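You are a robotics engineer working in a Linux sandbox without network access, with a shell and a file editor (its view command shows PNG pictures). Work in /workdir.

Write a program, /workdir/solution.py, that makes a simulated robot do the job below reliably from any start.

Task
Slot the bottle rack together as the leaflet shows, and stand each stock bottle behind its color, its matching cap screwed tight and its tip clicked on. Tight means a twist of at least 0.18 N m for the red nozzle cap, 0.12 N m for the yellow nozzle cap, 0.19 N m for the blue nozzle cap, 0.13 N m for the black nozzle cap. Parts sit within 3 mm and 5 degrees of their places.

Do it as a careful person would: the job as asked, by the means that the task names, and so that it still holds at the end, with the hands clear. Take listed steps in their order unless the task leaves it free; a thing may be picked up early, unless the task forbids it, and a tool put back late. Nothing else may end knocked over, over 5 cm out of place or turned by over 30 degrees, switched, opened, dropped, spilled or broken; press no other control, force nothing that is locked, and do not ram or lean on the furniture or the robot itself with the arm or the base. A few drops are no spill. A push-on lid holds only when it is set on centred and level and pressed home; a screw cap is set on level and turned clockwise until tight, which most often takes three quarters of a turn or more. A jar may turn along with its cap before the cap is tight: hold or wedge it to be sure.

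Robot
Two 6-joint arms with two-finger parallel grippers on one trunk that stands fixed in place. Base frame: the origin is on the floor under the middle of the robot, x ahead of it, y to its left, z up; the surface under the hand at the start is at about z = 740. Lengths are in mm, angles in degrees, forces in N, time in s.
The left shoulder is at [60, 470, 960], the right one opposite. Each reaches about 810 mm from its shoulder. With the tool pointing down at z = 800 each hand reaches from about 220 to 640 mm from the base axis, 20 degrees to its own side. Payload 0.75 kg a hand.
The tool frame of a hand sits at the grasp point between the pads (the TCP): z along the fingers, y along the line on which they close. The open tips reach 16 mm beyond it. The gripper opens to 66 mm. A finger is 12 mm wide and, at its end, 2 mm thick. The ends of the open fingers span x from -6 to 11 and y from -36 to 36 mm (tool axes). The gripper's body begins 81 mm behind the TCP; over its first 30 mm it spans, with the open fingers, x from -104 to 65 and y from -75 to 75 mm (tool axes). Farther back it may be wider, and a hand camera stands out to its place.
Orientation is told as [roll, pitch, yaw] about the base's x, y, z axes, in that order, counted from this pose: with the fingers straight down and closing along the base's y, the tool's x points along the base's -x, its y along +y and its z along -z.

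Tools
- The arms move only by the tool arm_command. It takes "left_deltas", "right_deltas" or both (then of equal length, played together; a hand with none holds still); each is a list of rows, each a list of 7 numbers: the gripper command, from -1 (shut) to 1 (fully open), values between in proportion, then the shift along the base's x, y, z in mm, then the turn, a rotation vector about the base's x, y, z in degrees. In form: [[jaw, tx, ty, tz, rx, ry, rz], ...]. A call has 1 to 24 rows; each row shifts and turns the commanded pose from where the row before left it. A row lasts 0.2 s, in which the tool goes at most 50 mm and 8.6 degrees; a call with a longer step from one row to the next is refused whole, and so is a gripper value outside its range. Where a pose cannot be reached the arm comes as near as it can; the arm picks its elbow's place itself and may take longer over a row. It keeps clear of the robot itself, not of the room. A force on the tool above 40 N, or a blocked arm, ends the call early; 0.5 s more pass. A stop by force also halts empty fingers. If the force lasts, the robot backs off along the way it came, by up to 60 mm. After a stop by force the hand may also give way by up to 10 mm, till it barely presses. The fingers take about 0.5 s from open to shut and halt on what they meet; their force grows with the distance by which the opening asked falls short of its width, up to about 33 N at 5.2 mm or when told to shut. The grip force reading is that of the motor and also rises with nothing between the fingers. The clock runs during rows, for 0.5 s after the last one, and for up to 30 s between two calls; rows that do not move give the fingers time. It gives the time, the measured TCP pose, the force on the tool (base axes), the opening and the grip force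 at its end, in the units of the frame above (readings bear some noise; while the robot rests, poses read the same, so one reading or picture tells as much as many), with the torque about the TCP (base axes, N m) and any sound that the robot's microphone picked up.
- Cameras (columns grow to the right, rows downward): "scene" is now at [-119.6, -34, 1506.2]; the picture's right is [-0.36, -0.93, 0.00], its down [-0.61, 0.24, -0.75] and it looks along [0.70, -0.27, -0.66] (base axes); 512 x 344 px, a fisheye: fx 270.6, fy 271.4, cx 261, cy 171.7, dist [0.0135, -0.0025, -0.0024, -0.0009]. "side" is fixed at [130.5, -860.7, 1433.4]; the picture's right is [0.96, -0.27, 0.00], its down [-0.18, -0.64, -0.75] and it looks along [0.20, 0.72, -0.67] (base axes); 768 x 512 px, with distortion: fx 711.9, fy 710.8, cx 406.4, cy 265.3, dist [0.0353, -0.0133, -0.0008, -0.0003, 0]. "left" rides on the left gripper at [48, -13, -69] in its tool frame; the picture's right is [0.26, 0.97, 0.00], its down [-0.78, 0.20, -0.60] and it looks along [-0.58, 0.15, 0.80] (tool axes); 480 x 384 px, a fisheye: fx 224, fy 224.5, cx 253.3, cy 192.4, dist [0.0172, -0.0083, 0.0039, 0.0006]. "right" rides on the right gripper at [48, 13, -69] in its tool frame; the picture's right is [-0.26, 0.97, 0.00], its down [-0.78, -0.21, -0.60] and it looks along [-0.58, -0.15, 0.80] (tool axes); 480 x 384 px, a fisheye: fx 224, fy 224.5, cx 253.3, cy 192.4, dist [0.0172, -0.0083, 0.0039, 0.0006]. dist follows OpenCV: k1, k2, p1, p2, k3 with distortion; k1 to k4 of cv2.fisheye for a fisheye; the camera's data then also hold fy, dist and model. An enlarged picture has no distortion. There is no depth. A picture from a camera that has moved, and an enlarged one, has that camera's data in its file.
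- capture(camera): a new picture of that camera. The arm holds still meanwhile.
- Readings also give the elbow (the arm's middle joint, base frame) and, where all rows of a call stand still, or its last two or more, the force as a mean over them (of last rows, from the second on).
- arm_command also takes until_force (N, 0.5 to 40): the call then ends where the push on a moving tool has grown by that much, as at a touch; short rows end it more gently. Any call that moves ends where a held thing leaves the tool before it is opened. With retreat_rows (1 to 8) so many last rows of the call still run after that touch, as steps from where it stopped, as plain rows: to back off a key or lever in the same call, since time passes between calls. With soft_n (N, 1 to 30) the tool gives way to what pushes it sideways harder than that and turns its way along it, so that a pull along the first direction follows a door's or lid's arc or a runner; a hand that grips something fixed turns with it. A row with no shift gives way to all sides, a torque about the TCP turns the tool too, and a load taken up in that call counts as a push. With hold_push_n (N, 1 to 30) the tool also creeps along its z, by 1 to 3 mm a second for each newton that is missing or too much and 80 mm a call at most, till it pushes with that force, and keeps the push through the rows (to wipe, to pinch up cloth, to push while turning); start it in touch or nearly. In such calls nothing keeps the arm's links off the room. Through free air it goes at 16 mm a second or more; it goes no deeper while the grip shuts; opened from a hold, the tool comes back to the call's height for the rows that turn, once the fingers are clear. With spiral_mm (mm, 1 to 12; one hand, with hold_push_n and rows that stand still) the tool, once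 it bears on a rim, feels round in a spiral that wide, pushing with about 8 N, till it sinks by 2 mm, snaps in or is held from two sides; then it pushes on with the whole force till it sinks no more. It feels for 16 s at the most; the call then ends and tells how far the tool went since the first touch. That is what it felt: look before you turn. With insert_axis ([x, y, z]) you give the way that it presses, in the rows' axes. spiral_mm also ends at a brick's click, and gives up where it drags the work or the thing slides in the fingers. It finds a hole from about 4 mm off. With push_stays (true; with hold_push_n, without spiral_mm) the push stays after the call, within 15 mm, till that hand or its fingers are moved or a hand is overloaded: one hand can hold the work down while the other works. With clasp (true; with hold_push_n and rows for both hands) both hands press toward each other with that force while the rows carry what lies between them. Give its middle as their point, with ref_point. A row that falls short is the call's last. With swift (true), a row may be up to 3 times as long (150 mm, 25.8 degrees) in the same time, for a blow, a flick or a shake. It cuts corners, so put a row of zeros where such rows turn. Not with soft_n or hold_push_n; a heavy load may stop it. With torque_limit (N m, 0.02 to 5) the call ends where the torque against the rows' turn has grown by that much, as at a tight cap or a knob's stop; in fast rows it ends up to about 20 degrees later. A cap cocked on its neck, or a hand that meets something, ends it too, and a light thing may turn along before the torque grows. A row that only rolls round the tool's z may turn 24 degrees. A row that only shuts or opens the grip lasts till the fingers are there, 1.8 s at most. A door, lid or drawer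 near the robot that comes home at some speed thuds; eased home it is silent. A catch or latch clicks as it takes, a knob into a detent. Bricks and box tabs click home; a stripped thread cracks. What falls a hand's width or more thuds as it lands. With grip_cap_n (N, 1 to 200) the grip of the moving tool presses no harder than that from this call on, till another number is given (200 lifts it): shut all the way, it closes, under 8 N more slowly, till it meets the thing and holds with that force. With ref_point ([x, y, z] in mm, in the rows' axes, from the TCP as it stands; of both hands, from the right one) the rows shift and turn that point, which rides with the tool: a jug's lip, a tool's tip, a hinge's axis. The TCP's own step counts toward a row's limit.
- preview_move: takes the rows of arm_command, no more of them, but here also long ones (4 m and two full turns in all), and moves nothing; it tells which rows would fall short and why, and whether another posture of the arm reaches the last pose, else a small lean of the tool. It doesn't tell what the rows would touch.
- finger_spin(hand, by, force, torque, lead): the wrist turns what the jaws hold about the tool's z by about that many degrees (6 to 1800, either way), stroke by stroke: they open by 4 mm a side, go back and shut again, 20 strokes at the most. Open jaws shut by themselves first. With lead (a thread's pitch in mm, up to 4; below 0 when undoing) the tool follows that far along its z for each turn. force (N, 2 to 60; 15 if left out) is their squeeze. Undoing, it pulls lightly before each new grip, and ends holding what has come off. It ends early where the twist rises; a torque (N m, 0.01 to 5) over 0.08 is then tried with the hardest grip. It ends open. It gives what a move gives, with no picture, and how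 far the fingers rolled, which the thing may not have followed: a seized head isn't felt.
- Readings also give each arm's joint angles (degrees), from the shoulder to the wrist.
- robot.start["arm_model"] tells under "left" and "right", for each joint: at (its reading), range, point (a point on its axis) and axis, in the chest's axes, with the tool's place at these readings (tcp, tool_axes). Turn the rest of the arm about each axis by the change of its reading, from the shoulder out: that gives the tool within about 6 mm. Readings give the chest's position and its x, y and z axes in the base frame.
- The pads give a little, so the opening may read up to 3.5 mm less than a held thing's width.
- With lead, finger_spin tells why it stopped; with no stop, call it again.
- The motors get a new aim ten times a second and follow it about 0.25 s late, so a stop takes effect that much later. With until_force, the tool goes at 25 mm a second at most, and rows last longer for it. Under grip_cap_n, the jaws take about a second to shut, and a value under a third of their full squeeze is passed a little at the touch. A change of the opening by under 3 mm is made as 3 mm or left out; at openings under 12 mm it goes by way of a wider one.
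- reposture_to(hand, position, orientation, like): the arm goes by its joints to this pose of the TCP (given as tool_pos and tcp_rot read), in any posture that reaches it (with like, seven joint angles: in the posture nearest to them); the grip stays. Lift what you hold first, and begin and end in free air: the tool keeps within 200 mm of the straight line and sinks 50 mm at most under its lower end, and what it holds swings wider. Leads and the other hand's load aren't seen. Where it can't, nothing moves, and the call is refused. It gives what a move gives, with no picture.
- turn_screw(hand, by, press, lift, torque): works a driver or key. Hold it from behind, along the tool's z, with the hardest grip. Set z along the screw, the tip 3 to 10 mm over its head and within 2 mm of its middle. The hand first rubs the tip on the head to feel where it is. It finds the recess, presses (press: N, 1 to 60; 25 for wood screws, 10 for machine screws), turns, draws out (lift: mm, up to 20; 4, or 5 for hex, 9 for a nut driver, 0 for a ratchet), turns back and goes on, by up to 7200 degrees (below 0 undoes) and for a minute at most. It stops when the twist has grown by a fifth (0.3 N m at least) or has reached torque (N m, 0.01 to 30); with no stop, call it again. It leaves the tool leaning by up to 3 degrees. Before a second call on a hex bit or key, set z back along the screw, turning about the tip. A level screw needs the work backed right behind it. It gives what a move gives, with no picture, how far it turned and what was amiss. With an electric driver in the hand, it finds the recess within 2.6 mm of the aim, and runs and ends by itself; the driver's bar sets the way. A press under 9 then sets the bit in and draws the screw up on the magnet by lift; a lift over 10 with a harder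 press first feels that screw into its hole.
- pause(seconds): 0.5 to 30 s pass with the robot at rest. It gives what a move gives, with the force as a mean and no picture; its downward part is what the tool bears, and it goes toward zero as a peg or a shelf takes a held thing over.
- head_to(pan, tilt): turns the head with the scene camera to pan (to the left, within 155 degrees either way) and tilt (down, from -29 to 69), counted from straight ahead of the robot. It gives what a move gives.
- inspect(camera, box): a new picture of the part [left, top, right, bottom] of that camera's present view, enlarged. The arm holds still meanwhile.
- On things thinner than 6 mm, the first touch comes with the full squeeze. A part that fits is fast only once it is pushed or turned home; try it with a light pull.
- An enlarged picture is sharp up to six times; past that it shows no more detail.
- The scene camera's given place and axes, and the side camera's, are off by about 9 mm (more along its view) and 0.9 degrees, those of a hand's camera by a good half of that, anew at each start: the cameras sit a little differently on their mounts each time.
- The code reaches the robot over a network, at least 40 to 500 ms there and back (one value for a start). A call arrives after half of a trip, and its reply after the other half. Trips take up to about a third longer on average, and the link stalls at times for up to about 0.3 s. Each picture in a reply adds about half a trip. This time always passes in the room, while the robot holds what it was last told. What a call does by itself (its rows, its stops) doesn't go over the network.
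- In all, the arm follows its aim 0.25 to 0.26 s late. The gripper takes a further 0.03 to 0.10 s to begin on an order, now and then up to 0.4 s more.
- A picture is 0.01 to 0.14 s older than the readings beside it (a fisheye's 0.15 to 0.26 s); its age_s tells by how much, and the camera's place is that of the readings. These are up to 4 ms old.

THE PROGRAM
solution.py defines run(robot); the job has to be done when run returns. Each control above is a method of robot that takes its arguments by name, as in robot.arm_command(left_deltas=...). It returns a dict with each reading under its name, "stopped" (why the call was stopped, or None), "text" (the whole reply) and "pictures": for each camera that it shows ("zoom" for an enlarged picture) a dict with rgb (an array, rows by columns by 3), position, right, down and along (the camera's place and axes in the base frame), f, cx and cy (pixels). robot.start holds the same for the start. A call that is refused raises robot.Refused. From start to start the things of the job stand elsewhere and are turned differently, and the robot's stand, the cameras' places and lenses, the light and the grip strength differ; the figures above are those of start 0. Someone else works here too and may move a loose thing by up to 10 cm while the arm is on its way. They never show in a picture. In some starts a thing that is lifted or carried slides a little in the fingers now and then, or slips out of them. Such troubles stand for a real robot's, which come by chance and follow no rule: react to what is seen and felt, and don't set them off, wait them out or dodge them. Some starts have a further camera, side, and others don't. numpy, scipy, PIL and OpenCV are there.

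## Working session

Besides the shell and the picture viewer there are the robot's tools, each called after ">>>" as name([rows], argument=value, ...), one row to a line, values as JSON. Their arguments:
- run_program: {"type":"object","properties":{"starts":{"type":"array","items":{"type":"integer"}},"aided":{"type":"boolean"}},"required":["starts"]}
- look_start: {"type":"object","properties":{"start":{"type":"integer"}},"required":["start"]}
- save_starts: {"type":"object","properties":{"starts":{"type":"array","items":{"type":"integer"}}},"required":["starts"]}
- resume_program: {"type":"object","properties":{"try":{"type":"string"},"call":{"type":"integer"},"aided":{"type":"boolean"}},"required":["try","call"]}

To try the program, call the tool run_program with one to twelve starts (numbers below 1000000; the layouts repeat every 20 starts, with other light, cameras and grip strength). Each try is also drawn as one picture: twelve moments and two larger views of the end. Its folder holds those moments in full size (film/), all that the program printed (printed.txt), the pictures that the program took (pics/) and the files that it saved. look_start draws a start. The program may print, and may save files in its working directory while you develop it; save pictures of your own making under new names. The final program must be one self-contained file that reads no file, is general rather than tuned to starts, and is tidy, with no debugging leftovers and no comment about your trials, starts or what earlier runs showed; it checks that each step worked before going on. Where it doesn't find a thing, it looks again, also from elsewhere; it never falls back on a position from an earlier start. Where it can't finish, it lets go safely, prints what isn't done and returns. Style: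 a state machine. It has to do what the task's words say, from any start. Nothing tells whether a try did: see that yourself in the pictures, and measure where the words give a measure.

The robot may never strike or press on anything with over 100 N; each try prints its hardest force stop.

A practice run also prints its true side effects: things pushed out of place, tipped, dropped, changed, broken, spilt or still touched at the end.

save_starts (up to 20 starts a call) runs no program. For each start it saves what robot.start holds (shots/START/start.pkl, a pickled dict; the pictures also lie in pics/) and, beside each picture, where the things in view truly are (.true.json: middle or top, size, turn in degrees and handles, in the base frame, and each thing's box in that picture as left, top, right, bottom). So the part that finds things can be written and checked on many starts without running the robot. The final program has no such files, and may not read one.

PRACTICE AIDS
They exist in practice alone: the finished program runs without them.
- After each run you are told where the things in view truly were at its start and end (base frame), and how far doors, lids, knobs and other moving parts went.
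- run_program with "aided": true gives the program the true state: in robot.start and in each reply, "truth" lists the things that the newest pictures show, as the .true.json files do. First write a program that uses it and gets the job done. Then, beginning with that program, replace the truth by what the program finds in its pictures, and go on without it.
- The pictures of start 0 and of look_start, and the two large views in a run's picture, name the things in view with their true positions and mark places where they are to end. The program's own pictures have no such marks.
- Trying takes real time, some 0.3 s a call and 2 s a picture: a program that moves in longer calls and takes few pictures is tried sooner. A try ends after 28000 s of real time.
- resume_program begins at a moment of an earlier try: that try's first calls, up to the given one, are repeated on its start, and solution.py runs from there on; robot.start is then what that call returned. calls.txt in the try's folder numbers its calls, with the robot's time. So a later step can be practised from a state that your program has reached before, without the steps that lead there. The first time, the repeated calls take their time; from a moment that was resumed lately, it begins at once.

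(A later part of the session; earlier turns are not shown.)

>>> run_program(starts=[324,325,326,327,328,329,330,331,332,333,334,316], aided=true)

```text
start 324: the program ran to its end; ended at 681 s after 396 calls; force stops 0; side effects: none; picture: runs/051_start324/film.png
truly, at the start (base frame, mm): bottle rack base middle [518.0, 90.0, 771.0], turned 152.0 degrees; labeled front rail middle [578.0, 542.0, 773.0], turned 4.0 degrees; slotted divider middle [507.0, 467.0, 774.0], turned -86.0 degrees; slotted divider middle [510.0, 412.0, 774.0], turned -86.0 degrees; slotted divider middle [514.0, 357.0, 774.0], turned -86.0 degrees; slotted divider middle [658.0, 452.0, 774.0], turned -86.0 degrees; slotted divider middle [662.0, 397.0, 774.0], turned -86.0 degrees; red stock bottle middle [668.0, -185.0, 801.0], turned -90.0 degrees; yellow stock bottle middle [583.0, -185.0, 801.0], turned -90.0 degrees; blue stock bottle middle [668.0, -285.0, 801.0], turned -90.0 degrees; black stock bottle middle [584.0, -269.0, 801.0], turned -130.0 degrees; red nozzle cap middle [488.0, -205.0, 765.0], turned -90.0 degrees; red nozzle tip middle [408.0, -325.0, 757.0], turned -90.0 degrees; yellow nozzle cap middle [495.0, -313.0, 765.0], turned 100.0 degrees; yellow nozzle tip middle [408.0, -265.0, 757.0], turned -90.0 degrees; blue nozzle cap middle [488.0, -145.0, 765.0], turned -90.0 degrees
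truly, at the end (base frame, mm): bottle rack base middle [414.0, 73.0, 771.0], turned -127.0 degrees; labeled front rail middle [578.0, 542.0, 773.0], turned 4.0 degrees; slotted divider middle [507.0, 467.0, 774.0], turned -86.0 degrees; slotted divider middle [510.0, 412.0, 774.0], turned -86.0 degrees; slotted divider middle [517.0, 212.0, 767.0], turned -127.0 degrees; slotted divider middle [658.0, 452.0, 774.0], turned -86.0 degrees; slotted divider middle [662.0, 397.0, 774.0], turned -86.0 degrees; red stock bottle middle [668.0, -185.0, 801.0], turned -90.0 degrees; yellow stock bottle middle [583.0, -185.0, 801.0], turned -90.0 degrees; blue stock bottle middle [668.0, -285.0, 801.0], turned -90.0 degrees; black stock bottle middle [584.0, -269.0, 801.0], turned -130.0 degrees; red nozzle cap middle [488.0, -205.0, 765.0], turned -90.0 degrees; red nozzle tip middle [408.0, -325.0, 757.0], turned -90.0 degrees; yellow nozzle cap middle [495.0, -313.0, 765.0], turned 100.0 degrees; yellow nozzle tip middle [408.0, -265.0, 757.0], turned -90.0 degrees; blue nozzle cap middle [488.0, -145.0, 765.0], turned -90.0 degrees
Trouble: the divider does not sit in its place
Trouble: the divider does not sit in its place
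Trouble: the divider does not sit in its place
Trouble: the divider does not sit in its place
Trouble: the divider does not sit in its place
Trouble: the divider does not sit in its place
Trouble: the divider does not sit in its place
Trouble: the divider does not sit in its place
Not done: slot in divider 1; slot in divider 2; slot in divider 3; slot in divider 4; slot in divider 5; slot in the rail; stand the red bottle in the rack; stand the yellow bottle in the rack; stand the blue bottle in the rack; stand the black bottle in the rack; set the red cap on; set the yellow cap on; set the blue cap on; set the black cap on; screw the red cap tight; screw the yellow cap tight; screw the blue cap tight; screw the black cap tight; click the red tip on; click the yellow tip on; click the blue tip on; click the black tip on

start 325: the program ran to its end; ended at 2091 s after 1289 calls; force stops 0; side effects: none; picture: runs/051_start325/film.png
truly, at the start (base frame, mm): bottle rack base middle [472.0, 172.0, 771.0], turned 50.0 degrees; labeled front rail middle [487.0, 568.0, 773.0], turned 2.0 degrees; slotted divider middle [414.0, 495.0, 774.0], turned -88.0 degrees; slotted divider middle [416.0, 440.0, 774.0], turned -88.0 degrees; slotted divider middle [418.0, 386.0, 774.0], turned -88.0 degrees; slotted divider middle [565.0, 475.0, 774.0], turned -88.0 degrees; slotted divider middle [567.0, 421.0, 774.0], turned -88.0 degrees; red stock bottle middle [619.0, -123.0, 801.0], turned -11.0 degrees; yellow stock bottle middle [520.0, -109.0, 801.0], turned -92.0 degrees; blue stock bottle middle [602.0, -211.0, 801.0], turned -92.0 degrees; black stock bottle middle [517.0, -208.0, 801.0], turned -92.0 degrees; red nozzle cap middle [425.0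, -125.0, 765.0], turned -92.0 degrees; red nozzle tip middle [341.0, -242.0, 757.0], turned -92.0 degrees; yellow nozzle cap middle [421.0, -245.0, 765.0], turned -92.0 degrees; yellow nozzle tip middle [323.0, -193.0, 754.0], turned 80.0 degrees; blue nozzle cap middle [427.0, -65.0, 765.0], turned -92.0 degrees
truly, at the end (base frame, mm): bottle rack base middle [402.0, 146.0, 771.0], turned 151.0 degrees; labeled front rail middle [416.0, 171.0, 777.0], turned 151.0 degrees; slotted divider middle [352.0, 174.0, 775.0], turned 151.0 degrees; slotted divider middle [453.0, 119.0, 776.0], turned 151.0 degrees; slotted divider middle [503.0, 92.0, 775.0], turned 151.0 degrees; slotted divider middle [302.0, 201.0, 775.0], turned 151.0 degrees; slotted divider middle [402.0, 146.0, 775.0], turned 151.0 degrees; red stock bottle middle [475.0, 104.0, 805.0], turned -140.0 degrees; yellow stock bottle middle [430.0, 133.0, 805.0], turned 107.0 degrees; blue stock bottle middle [378.0, 160.0, 805.0], turned 139.0 degrees; black stock bottle middle [328.0, 186.0, 805.0], turned -97.0 degrees; red nozzle cap middle [475.0, 104.0, 864.0], turned -42.0 degrees; red nozzle tip middle [475.0, 104.0, 875.0], turned 76.0 degrees; yellow nozzle cap middle [430.0, 133.0, 864.0], turned -117.0 degrees; yellow nozzle tip middle [327.0, -6.0, 746.0], turned -89.0 degrees; blue nozzle cap middle [378.0, 160.0, 864.0], turned 97.0 degrees
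Trouble: the yellow tip does not go into its place
Trouble: the yellow tip does not click on
Trouble: the yellow tip does not go into its place
Trouble: the yellow tip does not go into its place
Trouble: the yellow tip does not click on
Not done: click the yellow tip on

start 326: the program ran to its end; ended at 1689 s after 1055 calls; force stops 0; side effects: none; picture: runs/051_start326/film.png
truly, at the start (base frame, mm): bottle rack base middle [372.0, 121.0, 771.0], turned 81.0 degrees; labeled front rail middle [451.0, 528.0, 773.0], turned -1.0 degrees; slotted divider middle [374.0, 459.0, 774.0], turned -91.0 degrees; slotted divider middle [373.0, 404.0, 774.0], turned -91.0 degrees; slotted divider middle [372.0, 349.0, 774.0], turned -91.0 degrees; slotted divider middle [524.0, 432.0, 774.0], turned -91.0 degrees; slotted divider middle [523.0, 377.0, 774.0], turned -91.0 degrees; red stock bottle middle [574.0, -116.0, 801.0], turned -90.0 degrees; yellow stock bottle middle [472.0, -115.0, 801.0], turned -120.0 degrees; blue stock bottle middle [574.0, -216.0, 801.0], turned -90.0 degrees; black stock bottle middle [478.0, -196.0, 801.0], turned 8.0 degrees; red nozzle cap middle [394.0, -135.0, 765.0], turned -90.0 degrees; red nozzle tip middle [314.0, -254.0, 757.0], turned -90.0 degrees; yellow nozzle cap middle [394.0, -255.0, 765.0], turned -90.0 degrees; yellow nozzle tip middle [314.0, -194.0, 757.0], turned -90.0 degrees; blue nozzle cap middle [395.0, -75.0, 765.0], turned -90.0 degrees
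truly, at the end (base frame, mm): bottle rack base middle [377.0, 116.0, 771.0], turned 174.0 degrees; labeled front rail middle [380.0, 145.0, 777.0], turned 174.0 degrees; slotted divider middle [321.0, 122.0, 775.0], turned 174.0 degrees; slotted divider middle [377.0, 116.0, 775.0], turned 174.0 degrees; slotted divider middle [491.0, 104.0, 775.0], turned 174.0 degrees; slotted divider middle [264.0, 128.0, 775.0], turned 174.0 degrees; slotted divider middle [434.0, 110.0, 775.0], turned 174.0 degrees; red stock bottle middle [462.0, 109.0, 805.0], turned -169.0 degrees; yellow stock bottle middle [406.0, 113.0, 805.0], turned -161.0 degrees; blue stock bottle middle [349.0, 118.0, 805.0], turned 118.0 degrees; black stock bottle middle [291.0, 124.0, 805.0], turned -65.0 degrees; red nozzle cap middle [462.0, 109.0, 864.0], turned 176.0 degrees; red nozzle tip middle [462.0, 109.0, 875.0], turned 140.0 degrees; yellow nozzle cap middle [406.0, 113.0, 864.0], turned -75.0 degrees; yellow nozzle tip middle [406.0, 113.0, 875.0], turned 124.0 degrees; blue nozzle cap middle [349.0, 118.0, 864.0], turned 28.0 degrees
The rack is together and filled.

start 327: the program ran to its end; ended at 1731 s after 999 calls; force stops 0; side effects: none; picture: runs/051_start327/film.png
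truly, at the start (base frame, mm): bottle rack base middle [393.0, 174.0, 771.0], turned 62.0 degrees; labeled front rail middle [443.0, 595.0, 773.0], turned 0.0 degrees; slotted divider middle [368.0, 524.0, 774.0], turned -90.0 degrees; slotted divider middle [368.0, 469.0, 774.0], turned -90.0 degrees; slotted divider middle [368.0, 414.0, 774.0], turned -90.0 degrees; slotted divider middle [518.0, 500.0, 774.0], turned -90.0 degrees; slotted divider middle [518.0, 445.0, 774.0], turned -90.0 degrees; red stock bottle middle [551.0, -151.0, 801.0], turned -90.0 degrees; yellow stock bottle middle [466.0, -150.0, 801.0], turned -90.0 degrees; blue stock bottle middle [557.0, -237.0, 801.0], turned 46.0 degrees; black stock bottle middle [466.0, -250.0, 801.0], turned -90.0 degrees; red nozzle cap middle [356.0, -157.0, 765.0], turned 89.0 degrees; red nozzle tip middle [290.0, -289.0, 757.0], turned -90.0 degrees; yellow nozzle cap middle [370.0, -290.0, 765.0], turned -90.0 degrees; yellow nozzle tip middle [291.0, -229.0, 757.0], turned -90.0 degrees; blue nozzle cap middle [372.0, -110.0, 765.0], turned -90.0 degrees
truly, at the end (base frame, mm): bottle rack base middle [369.0, 85.0, 771.0], turned -180.0 degrees; labeled front rail middle [369.0, 114.0, 777.0], turned -180.0 degrees; slotted divider middle [312.0, 85.0, 775.0], turned -180.0 degrees; slotted divider middle [369.0, 86.0, 775.0], turned -179.0 degrees; slotted divider middle [483.0, 86.0, 775.0], turned -180.0 degrees; slotted divider middle [255.0, 85.0, 775.0], turned -180.0 degrees; slotted divider middle [426.0, 86.0, 775.0], turned -179.0 degrees; red stock bottle middle [455.0, 87.0, 805.0], turned 78.0 degrees; yellow stock bottle middle [398.0, 84.0, 805.0], turned -168.0 degrees;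 blue stock bottle middle [339.0, 86.0, 805.0], turned -68.0 degrees; black stock bottle middle [284.0, 85.0, 805.0], turned 161.0 degrees; red nozzle cap middle [455.0, 87.0, 864.0], turned 19.0 degrees; red nozzle tip middle [455.0, 87.0, 875.0], turned 148.0 degrees; yellow nozzle cap middle [398.0, 84.0, 864.0], turned -60.0 degrees; yellow nozzle tip middle [398.0, 84.0, 875.0], turned 135.0 degrees; blue nozzle cap middle [339.0, 86.0, 864.0], turned -106.0 degrees
The rack is together and filled.

start 328: the program ran to its end; ended at 1531 s after 1027 calls; force stops 0; side effects: none; picture: runs/051_start328/film.png
truly, at the start (base frame, mm): bottle rack base middle [518.0, 30.0, 771.0], turned -115.0 degrees; labeled front rail middle [468.0, 425.0, 773.0], turned 5.0 degrees; slotted divider middle [400.0, 348.0, 774.0], turned -85.0 degrees; slotted divider middle [405.0, 294.0, 774.0], turned -85.0 degrees; slotted divider middle [410.0, 239.0, 774.0], turned -85.0 degrees; slotted divider middle [551.0, 338.0, 774.0], turned -85.0 degrees; slotted divider middle [557.0, 283.0, 774.0], turned -85.0 degrees; red stock bottle middle [609.0, -252.0, 801.0], turned -84.0 degrees; yellow stock bottle middle [525.0, -260.0, 801.0], turned -84.0 degrees; blue stock bottle middle [619.0, -351.0, 801.0], turned -84.0 degrees; black stock bottle middle [524.0, -342.0, 801.0], turned -160.0 degrees; red nozzle cap middle [432.0, -289.0, 765.0], turned -84.0 degrees; red nozzle tip middle [364.0, -416.0, 757.0], turned -84.0 degrees; yellow nozzle cap middle [444.0, -409.0, 765.0], turned -84.0 degrees; yellow nozzle tip middle [358.0, -357.0, 757.0], turned -84.0 degrees; blue nozzle cap middle [440.0, -211.0, 765.0], turned 101.0 degrees
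truly, at the end (base frame, mm): bottle rack base middle [397.0, 49.0, 771.0], turned -145.0 degrees; labeled front rail middle [381.0, 73.0, 777.0], turned -145.0 degrees; slotted divider middle [350.0, 16.0, 775.0], turned -145.0 degrees; slotted divider middle [443.0, 82.0, 775.0], turned -145.0 degrees; slotted divider middle [490.0, 115.0, 775.0], turned -145.0 degrees; slotted divider middle [304.0, -16.0, 775.0], turned -145.0 degrees; slotted divider middle [397.0, 49.0, 775.0], turned -145.0 degrees; red stock bottle middle [466.0, 100.0, 805.0], turned 127.0 degrees; yellow stock bottle middle [420.0, 67.0, 805.0], turned 82.0 degrees; blue stock bottle middle [374.0, 33.0, 805.0], turned -162.0 degrees; black stock bottle middle [327.0, 0.0, 805.0], turned 112.0 degrees; red nozzle cap middle [466.0, 100.0, 864.0], turned 146.0 degrees; red nozzle tip middle [466.0, 100.0, 875.0], turned 97.0 degrees; yellow nozzle cap middle [420.0, 67.0, 864.0], turned 91.0 degrees; yellow nozzle tip middle [420.0, 67.0, 875.0], turned 94.0 degrees; blue nozzle cap middle [374.0, 33.0, 864.0], turned -48.0 degrees
The rack is together and filled.

start 329: the program ran to its end; ended at 1773 s after 986 calls; force stops 0; side effects: none; picture: runs/051_start329/film.png
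truly, at the start (base frame, mm): bottle rack base middle [381.0, 169.0, 771.0], turned 145.0 degrees; labeled front rail middle [388.0, 586.0, 773.0], turned 6.0 degrees; slotted divider middle [321.0, 508.0, 774.0], turned -84.0 degrees; slotted divider middle [326.0, 453.0, 774.0], turned -84.0 degrees; slotted divider middle [332.0, 399.0, 774.0], turned -84.0 degrees; slotted divider middle [472.0, 499.0, 774.0], turned -84.0 degrees; slotted divider middle [478.0, 444.0, 774.0], turned -84.0 degrees; red stock bottle middle [508.0, -93.0, 801.0], turned -93.0 degrees; yellow stock bottle middle [423.0, -89.0, 801.0], turned -93.0 degrees; blue stock bottle middle [488.0, -205.0, 801.0], turned -57.0 degrees; black stock bottle middle [418.0, -189.0, 801.0], turned -93.0 degrees; red nozzle cap middle [327.0, -104.0, 765.0], turned -93.0 degrees; red nozzle tip middle [242.0, -220.0, 757.0], turned -93.0 degrees; yellow nozzle cap middle [322.0, -224.0, 765.0], turned -93.0 degrees; yellow nozzle tip middle [244.0, -160.0, 757.0], turned -93.0 degrees; blue nozzle cap middle [330.0, -44.0, 765.0], turned -93.0 degrees
truly, at the end (base frame, mm): bottle rack base middle [374.0, 117.0, 771.0], turned 173.0 degrees; labeled front rail middle [377.0, 146.0, 777.0], turned 173.0 degrees; slotted divider middle [317.0, 124.0, 775.0], turned 173.0 degrees; slotted divider middle [374.0, 117.0, 775.0], turned 173.0 degrees; slotted divider middle [488.0, 104.0, 775.0], turned 173.0 degrees; slotted divider middle [261.0, 130.0, 775.0], turned 173.0 degrees; slotted divider middle [431.0, 110.0, 775.0], turned 173.0 degrees; red stock bottle middle [460.0, 107.0, 805.0], turned 82.0 degrees; yellow stock bottle middle [401.0, 114.0, 805.0], turned -118.0 degrees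; blue stock bottle middle [345.0, 121.0, 805.0], turned 66.0 degrees; black stock bottle middle [289.0, 126.0, 805.0], turned -27.0 degrees; red nozzle cap middle [460.0, 107.0, 864.0], turned 65.0 degrees; red nozzle tip middle [460.0, 107.0, 875.0], turned 127.0 degrees; yellow nozzle cap middle [401.0, 114.0, 864.0], turned -150.0 degrees; yellow nozzle tip middle [401.0, 114.0, 875.0], turned 125.0 degrees; blue nozzle cap middle [345.0, 121.0, 864.0], turned 72.0 degrees
The rack is together and filled.

start 330: the program ran to its end; ended at 1727 s after 1078 calls; force stops 0; side effects: none; picture: runs/051_start330/film.png
truly, at the start (base frame, mm): bottle rack base middle [439.0, 71.0, 771.0], turned 65.0 degrees; labeled front rail middle [431.0, 537.0, 773.0], turned 4.0 degrees; slotted divider middle [360.0, 462.0, 774.0], turned -86.0 degrees; slotted divider middle [364.0, 407.0, 774.0], turned -86.0 degrees; slotted divider middle [368.0, 352.0, 774.0], turned -86.0 degrees; slotted divider middle [512.0, 447.0, 774.0], turned -86.0 degrees; slotted divider middle [515.0, 392.0, 774.0], turned -86.0 degrees; red stock bottle middle [562.0, -184.0, 801.0], turned -84.0 degrees; yellow stock bottle middle [461.0, -202.0, 801.0], turned -58.0 degrees; blue stock bottle middle [571.0, -284.0, 801.0], turned -84.0 degrees; black stock bottle middle [487.0, -292.0, 801.0], turned -84.0 degrees; red nozzle cap middle [385.0, -222.0, 765.0], turned -84.0 degrees; red nozzle tip middle [317.0, -366.0, 754.0], turned -93.0 degrees; yellow nozzle cap middle [396.0, -341.0, 765.0], turned -84.0 degrees; yellow nozzle tip middle [318.0, -272.0, 754.0], turned 119.0 degrees; blue nozzle cap middle [362.0, -154.0, 765.0], turned -28.0 degrees
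truly, at the end (base frame, mm): bottle rack base middle [371.0, 117.0, 771.0], turned 172.0 degrees; labeled front rail middle [375.0, 146.0, 777.0], turned 172.0 degrees; slotted divider middle [315.0, 125.0, 775.0], turned 172.0 degrees; slotted divider middle [371.0, 117.0, 775.0], turned 172.0 degrees; slotted divider middle [484.0, 101.0, 775.0], turned 172.0 degrees; slotted divider middle [258.0, 133.0, 775.0], turned 172.0 degrees; slotted divider middle [427.0, 109.0, 775.0], turned 172.0 degrees; red stock bottle middle [454.0, 105.0, 805.0], turned -122.0 degrees; yellow stock bottle middle [398.0, 114.0, 805.0], turned -51.0 degrees; blue stock bottle middle [342.0, 120.0, 805.0], turned 78.0 degrees; black stock bottle middle [287.0, 129.0, 805.0], turned 0.0 degrees; red nozzle cap middle [454.0, 105.0, 864.0], turned -75.0 degrees; red nozzle tip middle [454.0, 105.0, 875.0], turned -113.0 degrees; yellow nozzle cap middle [398.0, 114.0, 864.0], turned -47.0 degrees; yellow nozzle tip middle [398.0, 114.0, 875.0], turned -72.0 degrees; blue nozzle cap middle [342.0, 120.0, 864.0], turned -70.0 degrees
The rack is together and filled.

start 331: the program ran to its end; ended at 1753 s after 1113 calls; force stops 0; side effects: none; picture: runs/051_start331/film.png
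truly, at the start (base frame, mm): bottle rack base middle [434.0, 42.0, 771.0], turned 132.0 degrees; labeled front rail middle [361.0, 494.0, 773.0], turned 5.0 degrees; slotted divider middle [292.0, 419.0, 774.0], turned -85.0 degrees; slotted divider middle [296.0, 364.0, 774.0], turned -85.0 degrees; slotted divider middle [301.0, 309.0, 774.0], turned -85.0 degrees; slotted divider middle [443.0, 406.0, 774.0], turned -85.0 degrees; slotted divider middle [448.0, 351.0, 774.0], turned -85.0 degrees; red stock bottle middle [509.0, -197.0, 801.0], turned -84.0 degrees; yellow stock bottle middle [424.0, -206.0, 801.0], turned -84.0 degrees; blue stock bottle middle [520.0, -296.0, 801.0], turned -84.0 degrees; black stock bottle middle [435.0, -306.0, 801.0], turned -84.0 degrees; red nozzle cap middle [323.0, -245.0, 765.0], turned -140.0 degrees; red nozzle tip middle [266.0, -365.0, 757.0], turned -84.0 degrees; yellow nozzle cap middle [345.0, -356.0, 765.0], turned -84.0 degrees; yellow nozzle tip middle [259.0, -305.0, 757.0], turned -84.0 degrees; blue nozzle cap middle [325.0, -177.0, 765.0], turned -84.0 degrees
truly, at the end (base frame, mm): bottle rack base middle [375.0, 113.0, 771.0], turned 173.0 degrees; labeled front rail middle [379.0, 142.0, 777.0], turned 172.0 degrees; slotted divider middle [319.0, 121.0, 775.0], turned 173.0 degrees; slotted divider middle [375.0, 114.0, 775.0], turned 172.0 degrees; slotted divider middle [432.0, 106.0, 775.0], turned 173.0 degrees; slotted divider middle [262.0, 128.0, 775.0], turned 172.0 degrees; slotted divider middle [489.0, 99.0, 775.0], turned 173.0 degrees; red stock bottle middle [459.0, 101.0, 805.0], turned 68.0 degrees; yellow stock bottle middle [404.0, 110.0, 805.0], turned -64.0 degrees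; blue stock bottle middle [347.0, 116.0, 805.0], turned 40.0 degrees; black stock bottle middle [291.0, 126.0, 805.0], turned -12.0 degrees; red nozzle cap middle [459.0, 102.0, 864.0], turned 160.0 degrees; red nozzle tip middle [459.0, 102.0, 875.0], turned 74.0 degrees; yellow nozzle cap middle [404.0, 110.0, 864.0], turned -51.0 degrees; yellow nozzle tip middle [404.0, 110.0, 875.0], turned 161.0 degrees; blue nozzle cap middle [347.0, 116.0, 864.0], turned -126.0 degrees
The rack is together and filled.

start 332: the program ran to its end; ended at 1894 s after 1190 calls; force stops 0; side effects: none; picture: runs/051_start332/film.png
truly, at the start (base frame, mm): bottle rack base middle [456.0, 68.0, 771.0], turned -118.0 degrees; labeled front rail middle [437.0, 495.0, 773.0], turned 0.0 degrees; slotted divider middle [362.0, 425.0, 774.0], turned -90.0 degrees; slotted divider middle [362.0, 370.0, 774.0], turned -90.0 degrees; slotted divider middle [362.0, 315.0, 774.0], turned -90.0 degrees; slotted divider middle [512.0, 401.0, 774.0], turned -90.0 degrees; slotted divider middle [512.0, 346.0, 774.0], turned -90.0 degrees; red stock bottle middle [546.0, -178.0, 801.0], turned -90.0 degrees; yellow stock bottle middle [461.0, -178.0, 801.0], turned -90.0 degrees; blue stock bottle middle [547.0, -278.0, 801.0], turned -90.0 degrees; black stock bottle middle [443.0, -282.0, 801.0], turned 95.0 degrees; red nozzle cap middle [366.0, -198.0, 765.0], turned -90.0 degrees; red nozzle tip middle [287.0, -319.0, 757.0], turned -90.0 degrees; yellow nozzle cap middle [367.0, -318.0, 765.0], turned -90.0 degrees; yellow nozzle tip middle [286.0, -259.0, 757.0], turned -90.0 degrees; blue nozzle cap middle [375.0, -125.0, 765.0], turned -121.0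 degrees
truly, at the end (base frame, mm): bottle rack base middle [368.0, 85.0, 771.0], turned -179.0 degrees; labeled front rail middle [368.0, 114.0, 777.0], turned -179.0 degrees; slotted divider middle [311.0, 85.0, 775.0], turned -179.0 degrees; slotted divider middle [368.0, 86.0, 775.0], turned -179.0 degrees; slotted divider middle [482.0, 87.0, 775.0], turned -180.0 degrees; slotted divider middle [254.0, 85.0, 775.0], turned -179.0 degrees; slotted divider middle [425.0, 86.0, 775.0], turned -179.0 degrees; red stock bottle middle [453.0, 88.0, 805.0], turned 159.0 degrees; yellow stock bottle middle [397.0, 86.0, 805.0], turned 128.0 degrees; blue stock bottle middle [339.0, 86.0, 805.0], turned 166.0 degrees; black stock bottle middle [283.0, 84.0, 805.0], turned -20.0 degrees; red nozzle cap middle [453.0, 88.0, 864.0], turned -8.0 degrees; red nozzle tip middle [453.0, 88.0, 875.0], turned 75.0 degrees; yellow nozzle cap middle [397.0, 86.0, 864.0], turned -43.0 degrees; yellow nozzle tip middle [397.0, 86.0, 875.0], turned 68.0 degrees; blue nozzle cap middle [339.0, 86.0, 864.0], turned -174.0 degrees
The rack is together and filled.

start 333: the program ran to its end; ended at 1565 s after 1024 calls; force stops 0; side effects: none; picture: runs/051_start333/film.png
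truly, at the start (base frame, mm): bottle rack base middle [344.0, -10.0, 771.0], turned 37.0 degrees; labeled front rail middle [375.0, 411.0, 773.0], turned -2.0 degrees; slotted divider middle [298.0, 344.0, 774.0], turned -92.0 degrees; slotted divider middle [296.0, 289.0, 774.0], turned -92.0 degrees; slotted divider middle [294.0, 234.0, 774.0], turned -92.0 degrees; slotted divider middle [447.0, 314.0, 774.0], turned -92.0 degrees; slotted divider middle [445.0, 259.0, 774.0], turned -92.0 degrees; red stock bottle middle [510.0, -235.0, 801.0], turned -88.0 degrees; yellow stock bottle middle [425.0, -239.0, 801.0], turned -88.0 degrees; blue stock bottle middle [514.0, -335.0, 801.0], turned -88.0 degrees; black stock bottle middle [429.0, -339.0, 801.0], turned -88.0 degrees; red nozzle cap middle [331.0, -262.0, 765.0], turned -88.0 degrees; red nozzle tip middle [255.0, -385.0, 757.0], turned -88.0 degrees; yellow nozzle cap middle [335.0, -382.0, 765.0], turned -88.0 degrees; yellow nozzle tip middle [253.0, -325.0, 757.0], turned -88.0 degrees; blue nozzle cap middle [329.0, -202.0, 765.0], turned -88.0 degrees
truly, at the end (base frame, mm): bottle rack base middle [369.0, 112.0, 771.0], turned 172.0 degrees; labeled front rail middle [373.0, 141.0, 777.0], turned 172.0 degrees; slotted divider middle [312.0, 120.0, 775.0], turned 172.0 degrees; slotted divider middle [369.0, 112.0, 775.0], turned 172.0 degrees; slotted divider middle [425.0, 104.0, 775.0], turned 172.0 degrees; slotted divider middle [256.0, 128.0, 775.0], turned 172.0 degrees; slotted divider middle [482.0, 96.0, 775.0], turned 172.0 degrees; red stock bottle middle [454.0, 100.0, 805.0], turned -88.0 degrees; yellow stock bottle middle [396.0, 108.0, 805.0], turned -18.0 degrees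; blue stock bottle middle [341.0, 116.0, 805.0], turned 26.0 degrees; black stock bottle middle [284.0, 125.0, 805.0], turned -14.0 degrees; red nozzle cap middle [454.0, 100.0, 864.0], turned -76.0 degrees; red nozzle tip middle [454.0, 100.0, 875.0], turned 144.0 degrees; yellow nozzle cap middle [396.0, 108.0, 864.0], turned -28.0 degrees; yellow nozzle tip middle [396.0, 108.0, 875.0], turned 174.0 degrees; blue nozzle cap middle [341.0, 116.0, 864.0], turned -76.0 degrees
The rack is together and filled.

start 334: the program ran to its end; ended at 1600 s after 1040 calls; force stops 0; side effects: none; picture: runs/051_start334/film.png
truly, at the start (base frame, mm): bottle rack base middle [371.0, 277.0, 771.0], turned 3.0 degrees; labeled front rail middle [411.0, 617.0, 773.0], turned -7.0 degrees; slotted divider middle [328.0, 557.0, 774.0], turned -97.0 degrees; slotted divider middle [321.0, 503.0, 774.0], turned -97.0 degrees; slotted divider middle [315.0, 448.0, 774.0], turned -97.0 degrees; slotted divider middle [474.0, 514.0, 774.0], turned -97.0 degrees; slotted divider middle [467.0, 459.0, 774.0], turned -97.0 degrees; red stock bottle middle [507.0, -95.0, 801.0], turned -85.0 degrees; yellow stock bottle middle [422.0, -103.0, 801.0], turned -85.0 degrees; blue stock bottle middle [508.0, -190.0, 801.0], turned 143.0 degrees; black stock bottle middle [431.0, -203.0, 801.0], turned -85.0 degrees; red nozzle cap middle [329.0, -131.0, 765.0], turned -85.0 degrees; red nozzle tip middle [260.0, -258.0, 757.0], turned -85.0 degrees; yellow nozzle cap middle [340.0, -251.0, 765.0], turned -85.0 degrees; yellow nozzle tip middle [255.0, -198.0, 757.0], turned -85.0 degrees; blue nozzle cap middle [324.0, -72.0, 765.0], turned -85.0 degrees
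truly, at the end (base frame, mm): bottle rack base middle [367.0, 115.0, 771.0], turned 172.0 degrees; labeled front rail middle [371.0, 144.0, 777.0], turned 172.0 degrees; slotted divider middle [254.0, 130.0, 775.0], turned 173.0 degrees; slotted divider middle [367.0, 115.0, 775.0], turned 173.0 degrees; slotted divider middle [424.0, 108.0, 775.0], turned 172.0 degrees; slotted divider middle [311.0, 123.0, 775.0], turned 172.0 degrees; slotted divider middle [480.0, 100.0, 775.0], turned 173.0 degrees; red stock bottle middle [452.0, 103.0, 805.0], turned 128.0 degrees; yellow stock bottle middle [395.0, 113.0, 805.0], turned -118.0 degrees; blue stock bottle middle [338.0, 119.0, 805.0], turned -77.0 degrees; black stock bottle middle [282.0, 126.0, 805.0], turned -16.0 degrees; red nozzle cap middle [452.0, 103.0, 864.0], turned 77.0 degrees; red nozzle tip middle [452.0, 103.0, 875.0], turned 148.0 degrees; yellow nozzle cap middle [395.0, 113.0, 864.0], turned -65.0 degrees; yellow nozzle tip middle [395.0, 113.0, 875.0], turned 146.0 degrees; blue nozzle cap middle [338.0, 119.0, 864.0], turned 67.0 degrees
The rack is together and filled.

start 316: the program ran to its end; ended at 1989 s after 1102 calls; force stops 0; side effects: none; picture: runs/051_start316/film.png
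truly, at the start (base frame, mm): bottle rack base middle [425.0, 158.0, 771.0], turned -141.0 degrees; labeled front rail middle [421.0, 511.0, 773.0], turned 0.0 degrees; slotted divider middle [345.0, 441.0, 774.0], turned -90.0 degrees; slotted divider middle [345.0, 386.0, 774.0], turned -90.0 degrees; slotted divider middle [345.0, 331.0, 774.0], turned -90.0 degrees; slotted divider middle [495.0, 415.0, 774.0], turned -90.0 degrees; slotted divider middle [495.0, 360.0, 774.0], turned -90.0 degrees; red stock bottle middle [564.0, -109.0, 801.0], turned -85.0 degrees; yellow stock bottle middle [479.0, -116.0, 801.0], turned -85.0 degrees; blue stock bottle middle [587.0, -193.0, 801.0], turned -146.0 degrees; black stock bottle middle [487.0, -215.0, 801.0], turned -85.0 degrees; red nozzle cap middle [386.0, -143.0, 765.0], turned -85.0 degrees; red nozzle tip middle [331.0, -244.0, 754.0], turned 40.0 degrees; yellow nozzle cap middle [400.0, -253.0, 765.0], turned -169.0 degrees; yellow nozzle tip middle [311.0, -209.0, 757.0], turned -85.0 degrees; blue nozzle cap middle [373.0, -71.0, 765.0], turned -61.0 degrees
truly, at the end (base frame, mm): bottle rack base middle [372.0, 120.0, 771.0], turned 172.0 degrees; labeled front rail middle [376.0, 148.0, 777.0], turned 172.0 degrees; slotted divider middle [316.0, 128.0, 775.0], turned 172.0 degrees; slotted divider middle [372.0, 120.0, 775.0], turned 172.0 degrees; slotted divider middle [428.0, 112.0, 775.0], turned 172.0 degrees; slotted divider middle [259.0, 136.0, 775.0], turned 172.0 degrees; slotted divider middle [485.0, 104.0, 775.0], turned 172.0 degrees; red stock bottle middle [458.0, 108.0, 805.0], turned -164.0 degrees; yellow stock bottle middle [400.0, 114.0, 805.0], turned -125.0 degrees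; blue stock bottle middle [343.0, 123.0, 805.0], turned 60.0 degrees; black stock bottle middle [286.0, 132.0, 805.0], turned -84.0 degrees; red nozzle cap middle [458.0, 108.0, 864.0], turned -62.0 degrees; red nozzle tip middle [458.0, 108.0, 875.0], turned -115.0 degrees; yellow nozzle cap middle [400.0, 114.0, 864.0], turned -126.0 degrees; yellow nozzle tip middle [400.0, 114.0, 875.0], turned 127.0 degrees; blue nozzle cap middle [343.0, 123.0, 864.0], turned 85.0 degrees
The rack is together and filled.
```

```bash
uptime; ps aux --sort=-%cpu | head -5 | cut -c1-150
```

```text
 21:38:37 up 17:49,  0 users,  load average: 0.04, 0.19, 0.64
USER       PID %CPU %MEM    VSZ   RSS TTY      STAT START   TIME COMMAND
root     14356  1.0  0.0      0     0 ?        I    17:28   2:34 [kdamond.0]
root         1  0.4  0.3  66528 14068 ?        S<Ll 03:49   4:52 /process_api --firecracker-init --addr 0.0.0.0:2024 --max-ws-buffer-size 32768 --bloc
root        43  0.1  0.0      0     0 ?        SN   03:49   1:04 [khugepaged]
```

```bash
cd /workdir && sed -n '1,75p' runs/051_start324/log.txt | cut -c1-200
```

```text
[0 0] STATE SURVEY  
[10 8] spot base [(0.78, [536.0, 82.0, 740.0], 1)]
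[10 8] spot rail [(0.57, [598.0, 531.0, 748.0], 1)]
[10 8] spot red bottle [(0.33, [482.0, -193.0, 748.0], 1)]
[10 8] spot yellow bottle [(0.84, [601.0, -191.0, 748.0], 1)]
[10 8] spot blue bottle [(0.59, [686.0, -291.0, 748.0], 1)]
[10 8] spot black bottle [(0.83, [601.0, -274.0, 748.0], 1)]
[10 8] spot red bottle [(0.86, [686.0, -192.0, 748.0], 1)]
[10 8] spot blue bottle [(0.4, [486.0, -137.0, 748.0], 1)]
[10 8] spot blue bottle [(0.4, [486.0, -137.0, 748.0], 1)]
[10 8] spot divider [(0.72, [526.0, 457.0, 748.0], 1), (0.71, [529.0, 402.0, 748.0], 1), (0.69, [681.0, 387.0, 748.0], 1), (0.67, [532.0, 348.0, 748.0], 1), (0.67, [678.0, 441.0, 748.0], 1)]
[10 8] spot red cap [(0.82, [505.0, -210.0, 748.0], 1)]
[10 8] spot yellow cap [(0.77, [512.0, -317.0, 748.0], 1)]
[10 8] spot blue cap [(0.87, [505.0, -151.0, 748.0], 1)]
[10 8] spot black cap [(0.78, [505.0, -269.0, 748.0], 1)]
[12 32] calibrate right 0 True 1 [-0.4 -0.1 -0.1  0.2 -1.1 -2.4  0.9 -0.7 -0.4  0.1  0.  -2.4 -1.  -1.3 -0.2 -0.1  0.2] [0.54 0.51 0.55 0.65 0.65 0.79]
[14 38] calibrate right 1 True 2 [-0.5 -0.1 -0.1  0.3 -1.  -2.4  1.  -0.7 -0.5  0.1  0.  -2.4 -0.9 -1.2 -0.1 -0.2  0.3] [0.52 0.5  0.53 0.58 0.57 0.7 ]
[16 43] calibrate right 2 True 3 [-0.5 -0.  -0.2  0.6 -1.  -2.6  1.  -0.8 -0.4 -0.  -0.  -2.4 -0.9 -1.2 -0.1 -0.2  0.3] [0.49 0.49 0.48 0.29 0.37 0.55]
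[18 47] calibrate right 3 True 4 [-0.6 -0.  -0.2  0.6 -1.  -2.7  1.  -0.7 -0.3 -0.1 -0.  -2.4 -0.9 -1.2 -0.1 -0.1  0.3] [0.45 0.47 0.41 0.17 0.29 0.47]
[20 53] calibrate right 4 True 5 [-0.6 -0.  -0.2  0.6 -0.9 -2.7  1.  -0.7 -0.4 -0.   0.  -2.4 -0.8 -1.2 -0.1 -0.2  0.3] [0.45 0.47 0.41 0.16 0.29 0.45]
[22 58] calibrate right 5 True 6 [-0.6  0.  -0.3  0.6 -0.9 -2.8  0.9 -0.8 -0.4  0.  -0.  -2.4 -0.8 -1.3 -0.1 -0.1  0.3] [0.39 0.41 0.38 0.15 0.28 0.32]
[26 72] calibrate left 0 True 1 [  0.4   0.   -0.1  -1.   -0.2  -2.6   1.9  -0.5   0.8   0.   -0.    4.9  -0.5 -12.1   0.2   0.1  -0.3] [0.46 0.51 0.55 0.7  0.66 0.62]
[28 76] calibrate left 1 True 2 [  0.4  -0.   -0.   -1.    0.   -2.4   2.1  -0.3   0.6   0.1  -0.    5.   -0.4 -12.    0.3  -0.   -0.2] [0.44 0.5  0.52 0.61 0.59 0.56]
[30 82] calibrate left 2 True 3 [  0.3   0.   -0.   -1.    0.3  -2.5   2.4  -0.6   0.7   0.2  -0.1   5.   -0.4 -12.    0.3  -0.   -0.2] [0.4  0.49 0.47 0.32 0.41 0.48]
[32 85] calibrate left 3 True 4 [  0.3  -0.    0.1  -1.1   0.2  -2.5   2.5  -0.8   0.4   0.1  -0.1   5.   -0.5 -12.    0.2  -0.   -0.2] [0.38 0.47 0.39 0.18 0.31 0.44]
[34 90] calibrate left 4 True 5 [  0.3  -0.    0.   -1.1   0.3  -2.5   2.5  -0.7   0.6   0.1  -0.1   5.   -0.5 -12.1   0.2  -0.   -0.2] [0.38 0.46 0.38 0.18 0.3  0.42]
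[36 96] calibrate left 5 True 6 [  0.3   0.    0.1  -1.1   0.3  -2.5   2.7  -0.4   0.6   0.1  -0.1   5.   -0.5 -12.1   0.2  -0.   -0.2] [0.28 0.43 0.37 0.16 0.3  0.33]
[36 96] spot red tip [(0.75, [413.0, -325.0, 748.0], 1)]
[36 96] spot yellow tip [(0.65, [421.0, -269.0, 754.0], 0)]
[36 96] spot blue tip [(0.85, [397.0, -218.0, 754.0], 0)]
[36 96] spot black tip [(0.71, [421.0, -147.0, 754.0], 0)]
[36 96] STATE CHOOSE  
[36 96] STATE FIND  
[40 110] spot blue bottle [(0.91, [672.0, -283.0, 748.0], 1)]
[40 110] STATE EXAMINE  
[42 115] spot blue bottle [(0.96, [672.0, -283.0, 748.0], 1)]
[43 115]   look blue bottle 0.94/140 [ 0.5  0.   1.6 -0.4  0.  -0. ] [77]
[43 115] STATE CHOOSE  
[43 115] STATE SHIFT_RACK slot in divider 1 
[43 115] rack left [450. 120. 740.] -127.50000000000003 7.812494207754662 231.7085700229103 1113.9463853128273
[47 131]   look base 0.66/440 [17.7 14.7  0.5  0.  -0.2  2.4] [-73, 113]
[48 133] STATE CHOOSE  
[48 133] STATE SHIFT_RACK slot in divider 1 
[48 133] rack left [450. 120. 740.] -127.50000000000003 7.805178759792914 231.5646940338381 1198.155932186241
[50 136]   look base 0.74/531 [ 0.2  0.2 -0.   0.  -0.2  0. ] [180]
[52 138]   look base 0.72/532 [ 0.  -0.2  0.1  0.  -0.3 -0.1] [169]
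[56 143]   shut base 5.4 33.1
[65 156]   look base 0.76/470 [ 0.  -1.4 -0.2 -0.2 -0.1  0.2] [170]
[65 156] STATE CHOOSE  
[65 156] STATE TAKE slot in divider 1 
[65 156] plan divider 0 left 5.4 6.0 [13. 37. 86.  1. 57. 19.] [30. 48. 65.  1. 67. -5.] 0
[67 161]   look divider 0.91/81 [-0.4  0.5 -0.  -0.  -0.  -0.3] [42]
[69 163]   look divider 0.99/106 [-0.2 -0.3  0.2 -0.1 -0.   0.1] [63]
[73 168]   shut divider 4.8 33.3
[75 171] STATE FIT slot in divider 1 
[77 173]   look base 0.77/448 [ 0.9  0.1 -0.8 -0.  -0.2  0.1] | HELD 0.94/72 [-0.1  0.1 -2.1 -0.3  2.1 -0.4] [204]
[78 176]   go 62.0 al-6.0 ac1.5 ro6.0 [-6.3  3.  62.4  5.8 -0.1  0. ] [12.8, -7.0, -1.3]
[79 176]   look base 0.68/511 [ 0.1 -0.5 -0.7 -0.1 -0.3 -0. ] | HELD 0.96/73 [-0.2  0.1 -2.1 -0.3  2.  -0.4] [184, 179]
[82 180]   hover [-5.9  2.2 60.5  5.6  0.3  0.2]
[83 182]   go 49.5 al-6.0 ac1.5 ro6.0 [-5.6  1.6 49.9  6.2 -0.1  0.1] [0.9, 0.8, 2.8]
[84 183]   go 46.4 al-6.0 ac1.5 ro6.0 [-6.1  0.9 45.5  6.1  0.1  0.1] [1.6, -0.1, 2.8]
[85 185]   go 44.5 al-6.0 [-4.9 -0.7 44.9  0.2 -0.2 -0.2] [-10.5, 5.1, 0.0]
[86 186]   go 36.3 al-6.0 pi-9.0 [-5.3 -2.5 35.5  0.2 -8.7 -0. ] [9.5, -6.9, -3.8]
[87 186]   look base 0.71/447 [ 0.5 -1.7 -1.9 -0.3 -0.1 -0.2] | HELD 0.73/73 [-1.1  0.1 -1.8 -0.2  0.9 -0.5] [154, 164, 157]
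[88 189]   go 30.3 al-6.0 pi-9.0 [-6.4 -2.1 29.4  0.1 -9.2 -0.1] [-9.4, 4.2, 0.8]
[89 191]   go 24.8 al-6.0 pi-9.0 [-7.2 -1.5 24.4 -0.2 -9.  -0.4] [-0.6, -0.7, 3.1]
[90 196]   sway 26.4 20.4 [-1.5 -0.2 20.9 -0.1 -8.9  0.3] [-9.5, 6.4, 1.0]
[91 197]   go 14.9 al-0.8 pi-2.0 [-1.2  1.3 15.9 -0.3 -2.1  0.1] [-9.7, 7.2, 0.8]
[92 199]   go 9.9 al-0.6 pi-2.0 [-1.8  1.8 10.  -0.1 -1.7  0.2] [0.3, 1.0, 2.3]
[93 200]   go 9.0 [-0.5  0.8  9.6 -0.1 -0.2  0.2] [-10.9, 6.1, 1.0]
[94 200]   look base 0.72/386 [-0.7  2.  -0.2 -0.3 -0.2  0. ] | HELD 0.51/72 [-1.6  0.1 -1.2 -0.2  0.3 -0.4] [130, 118]
[95 203]   go 1.4 al0.9 pi0.0 ya0.0 [ 1.7  0.5  2.8  0.  -0.1  0.2] [-10.2, 4.9, 1.1]
[96 204]   go -3.2 al0.9 pi0.0 ya0.0 [ 0.9  0.4 -2.6  0.   0.1  0.2] [-1.6, -0.5, 2.7]
[100 209] STATE CHECK slot in divider 1 
[101 209]   look base 0.77/473 [ 0.1  0.  -0.7 -0.1 -0.1  0.1] | divider 0.57/68 [-0.2  0.1 -7.  -0.2  0.5  0. ] [186, 183]
```

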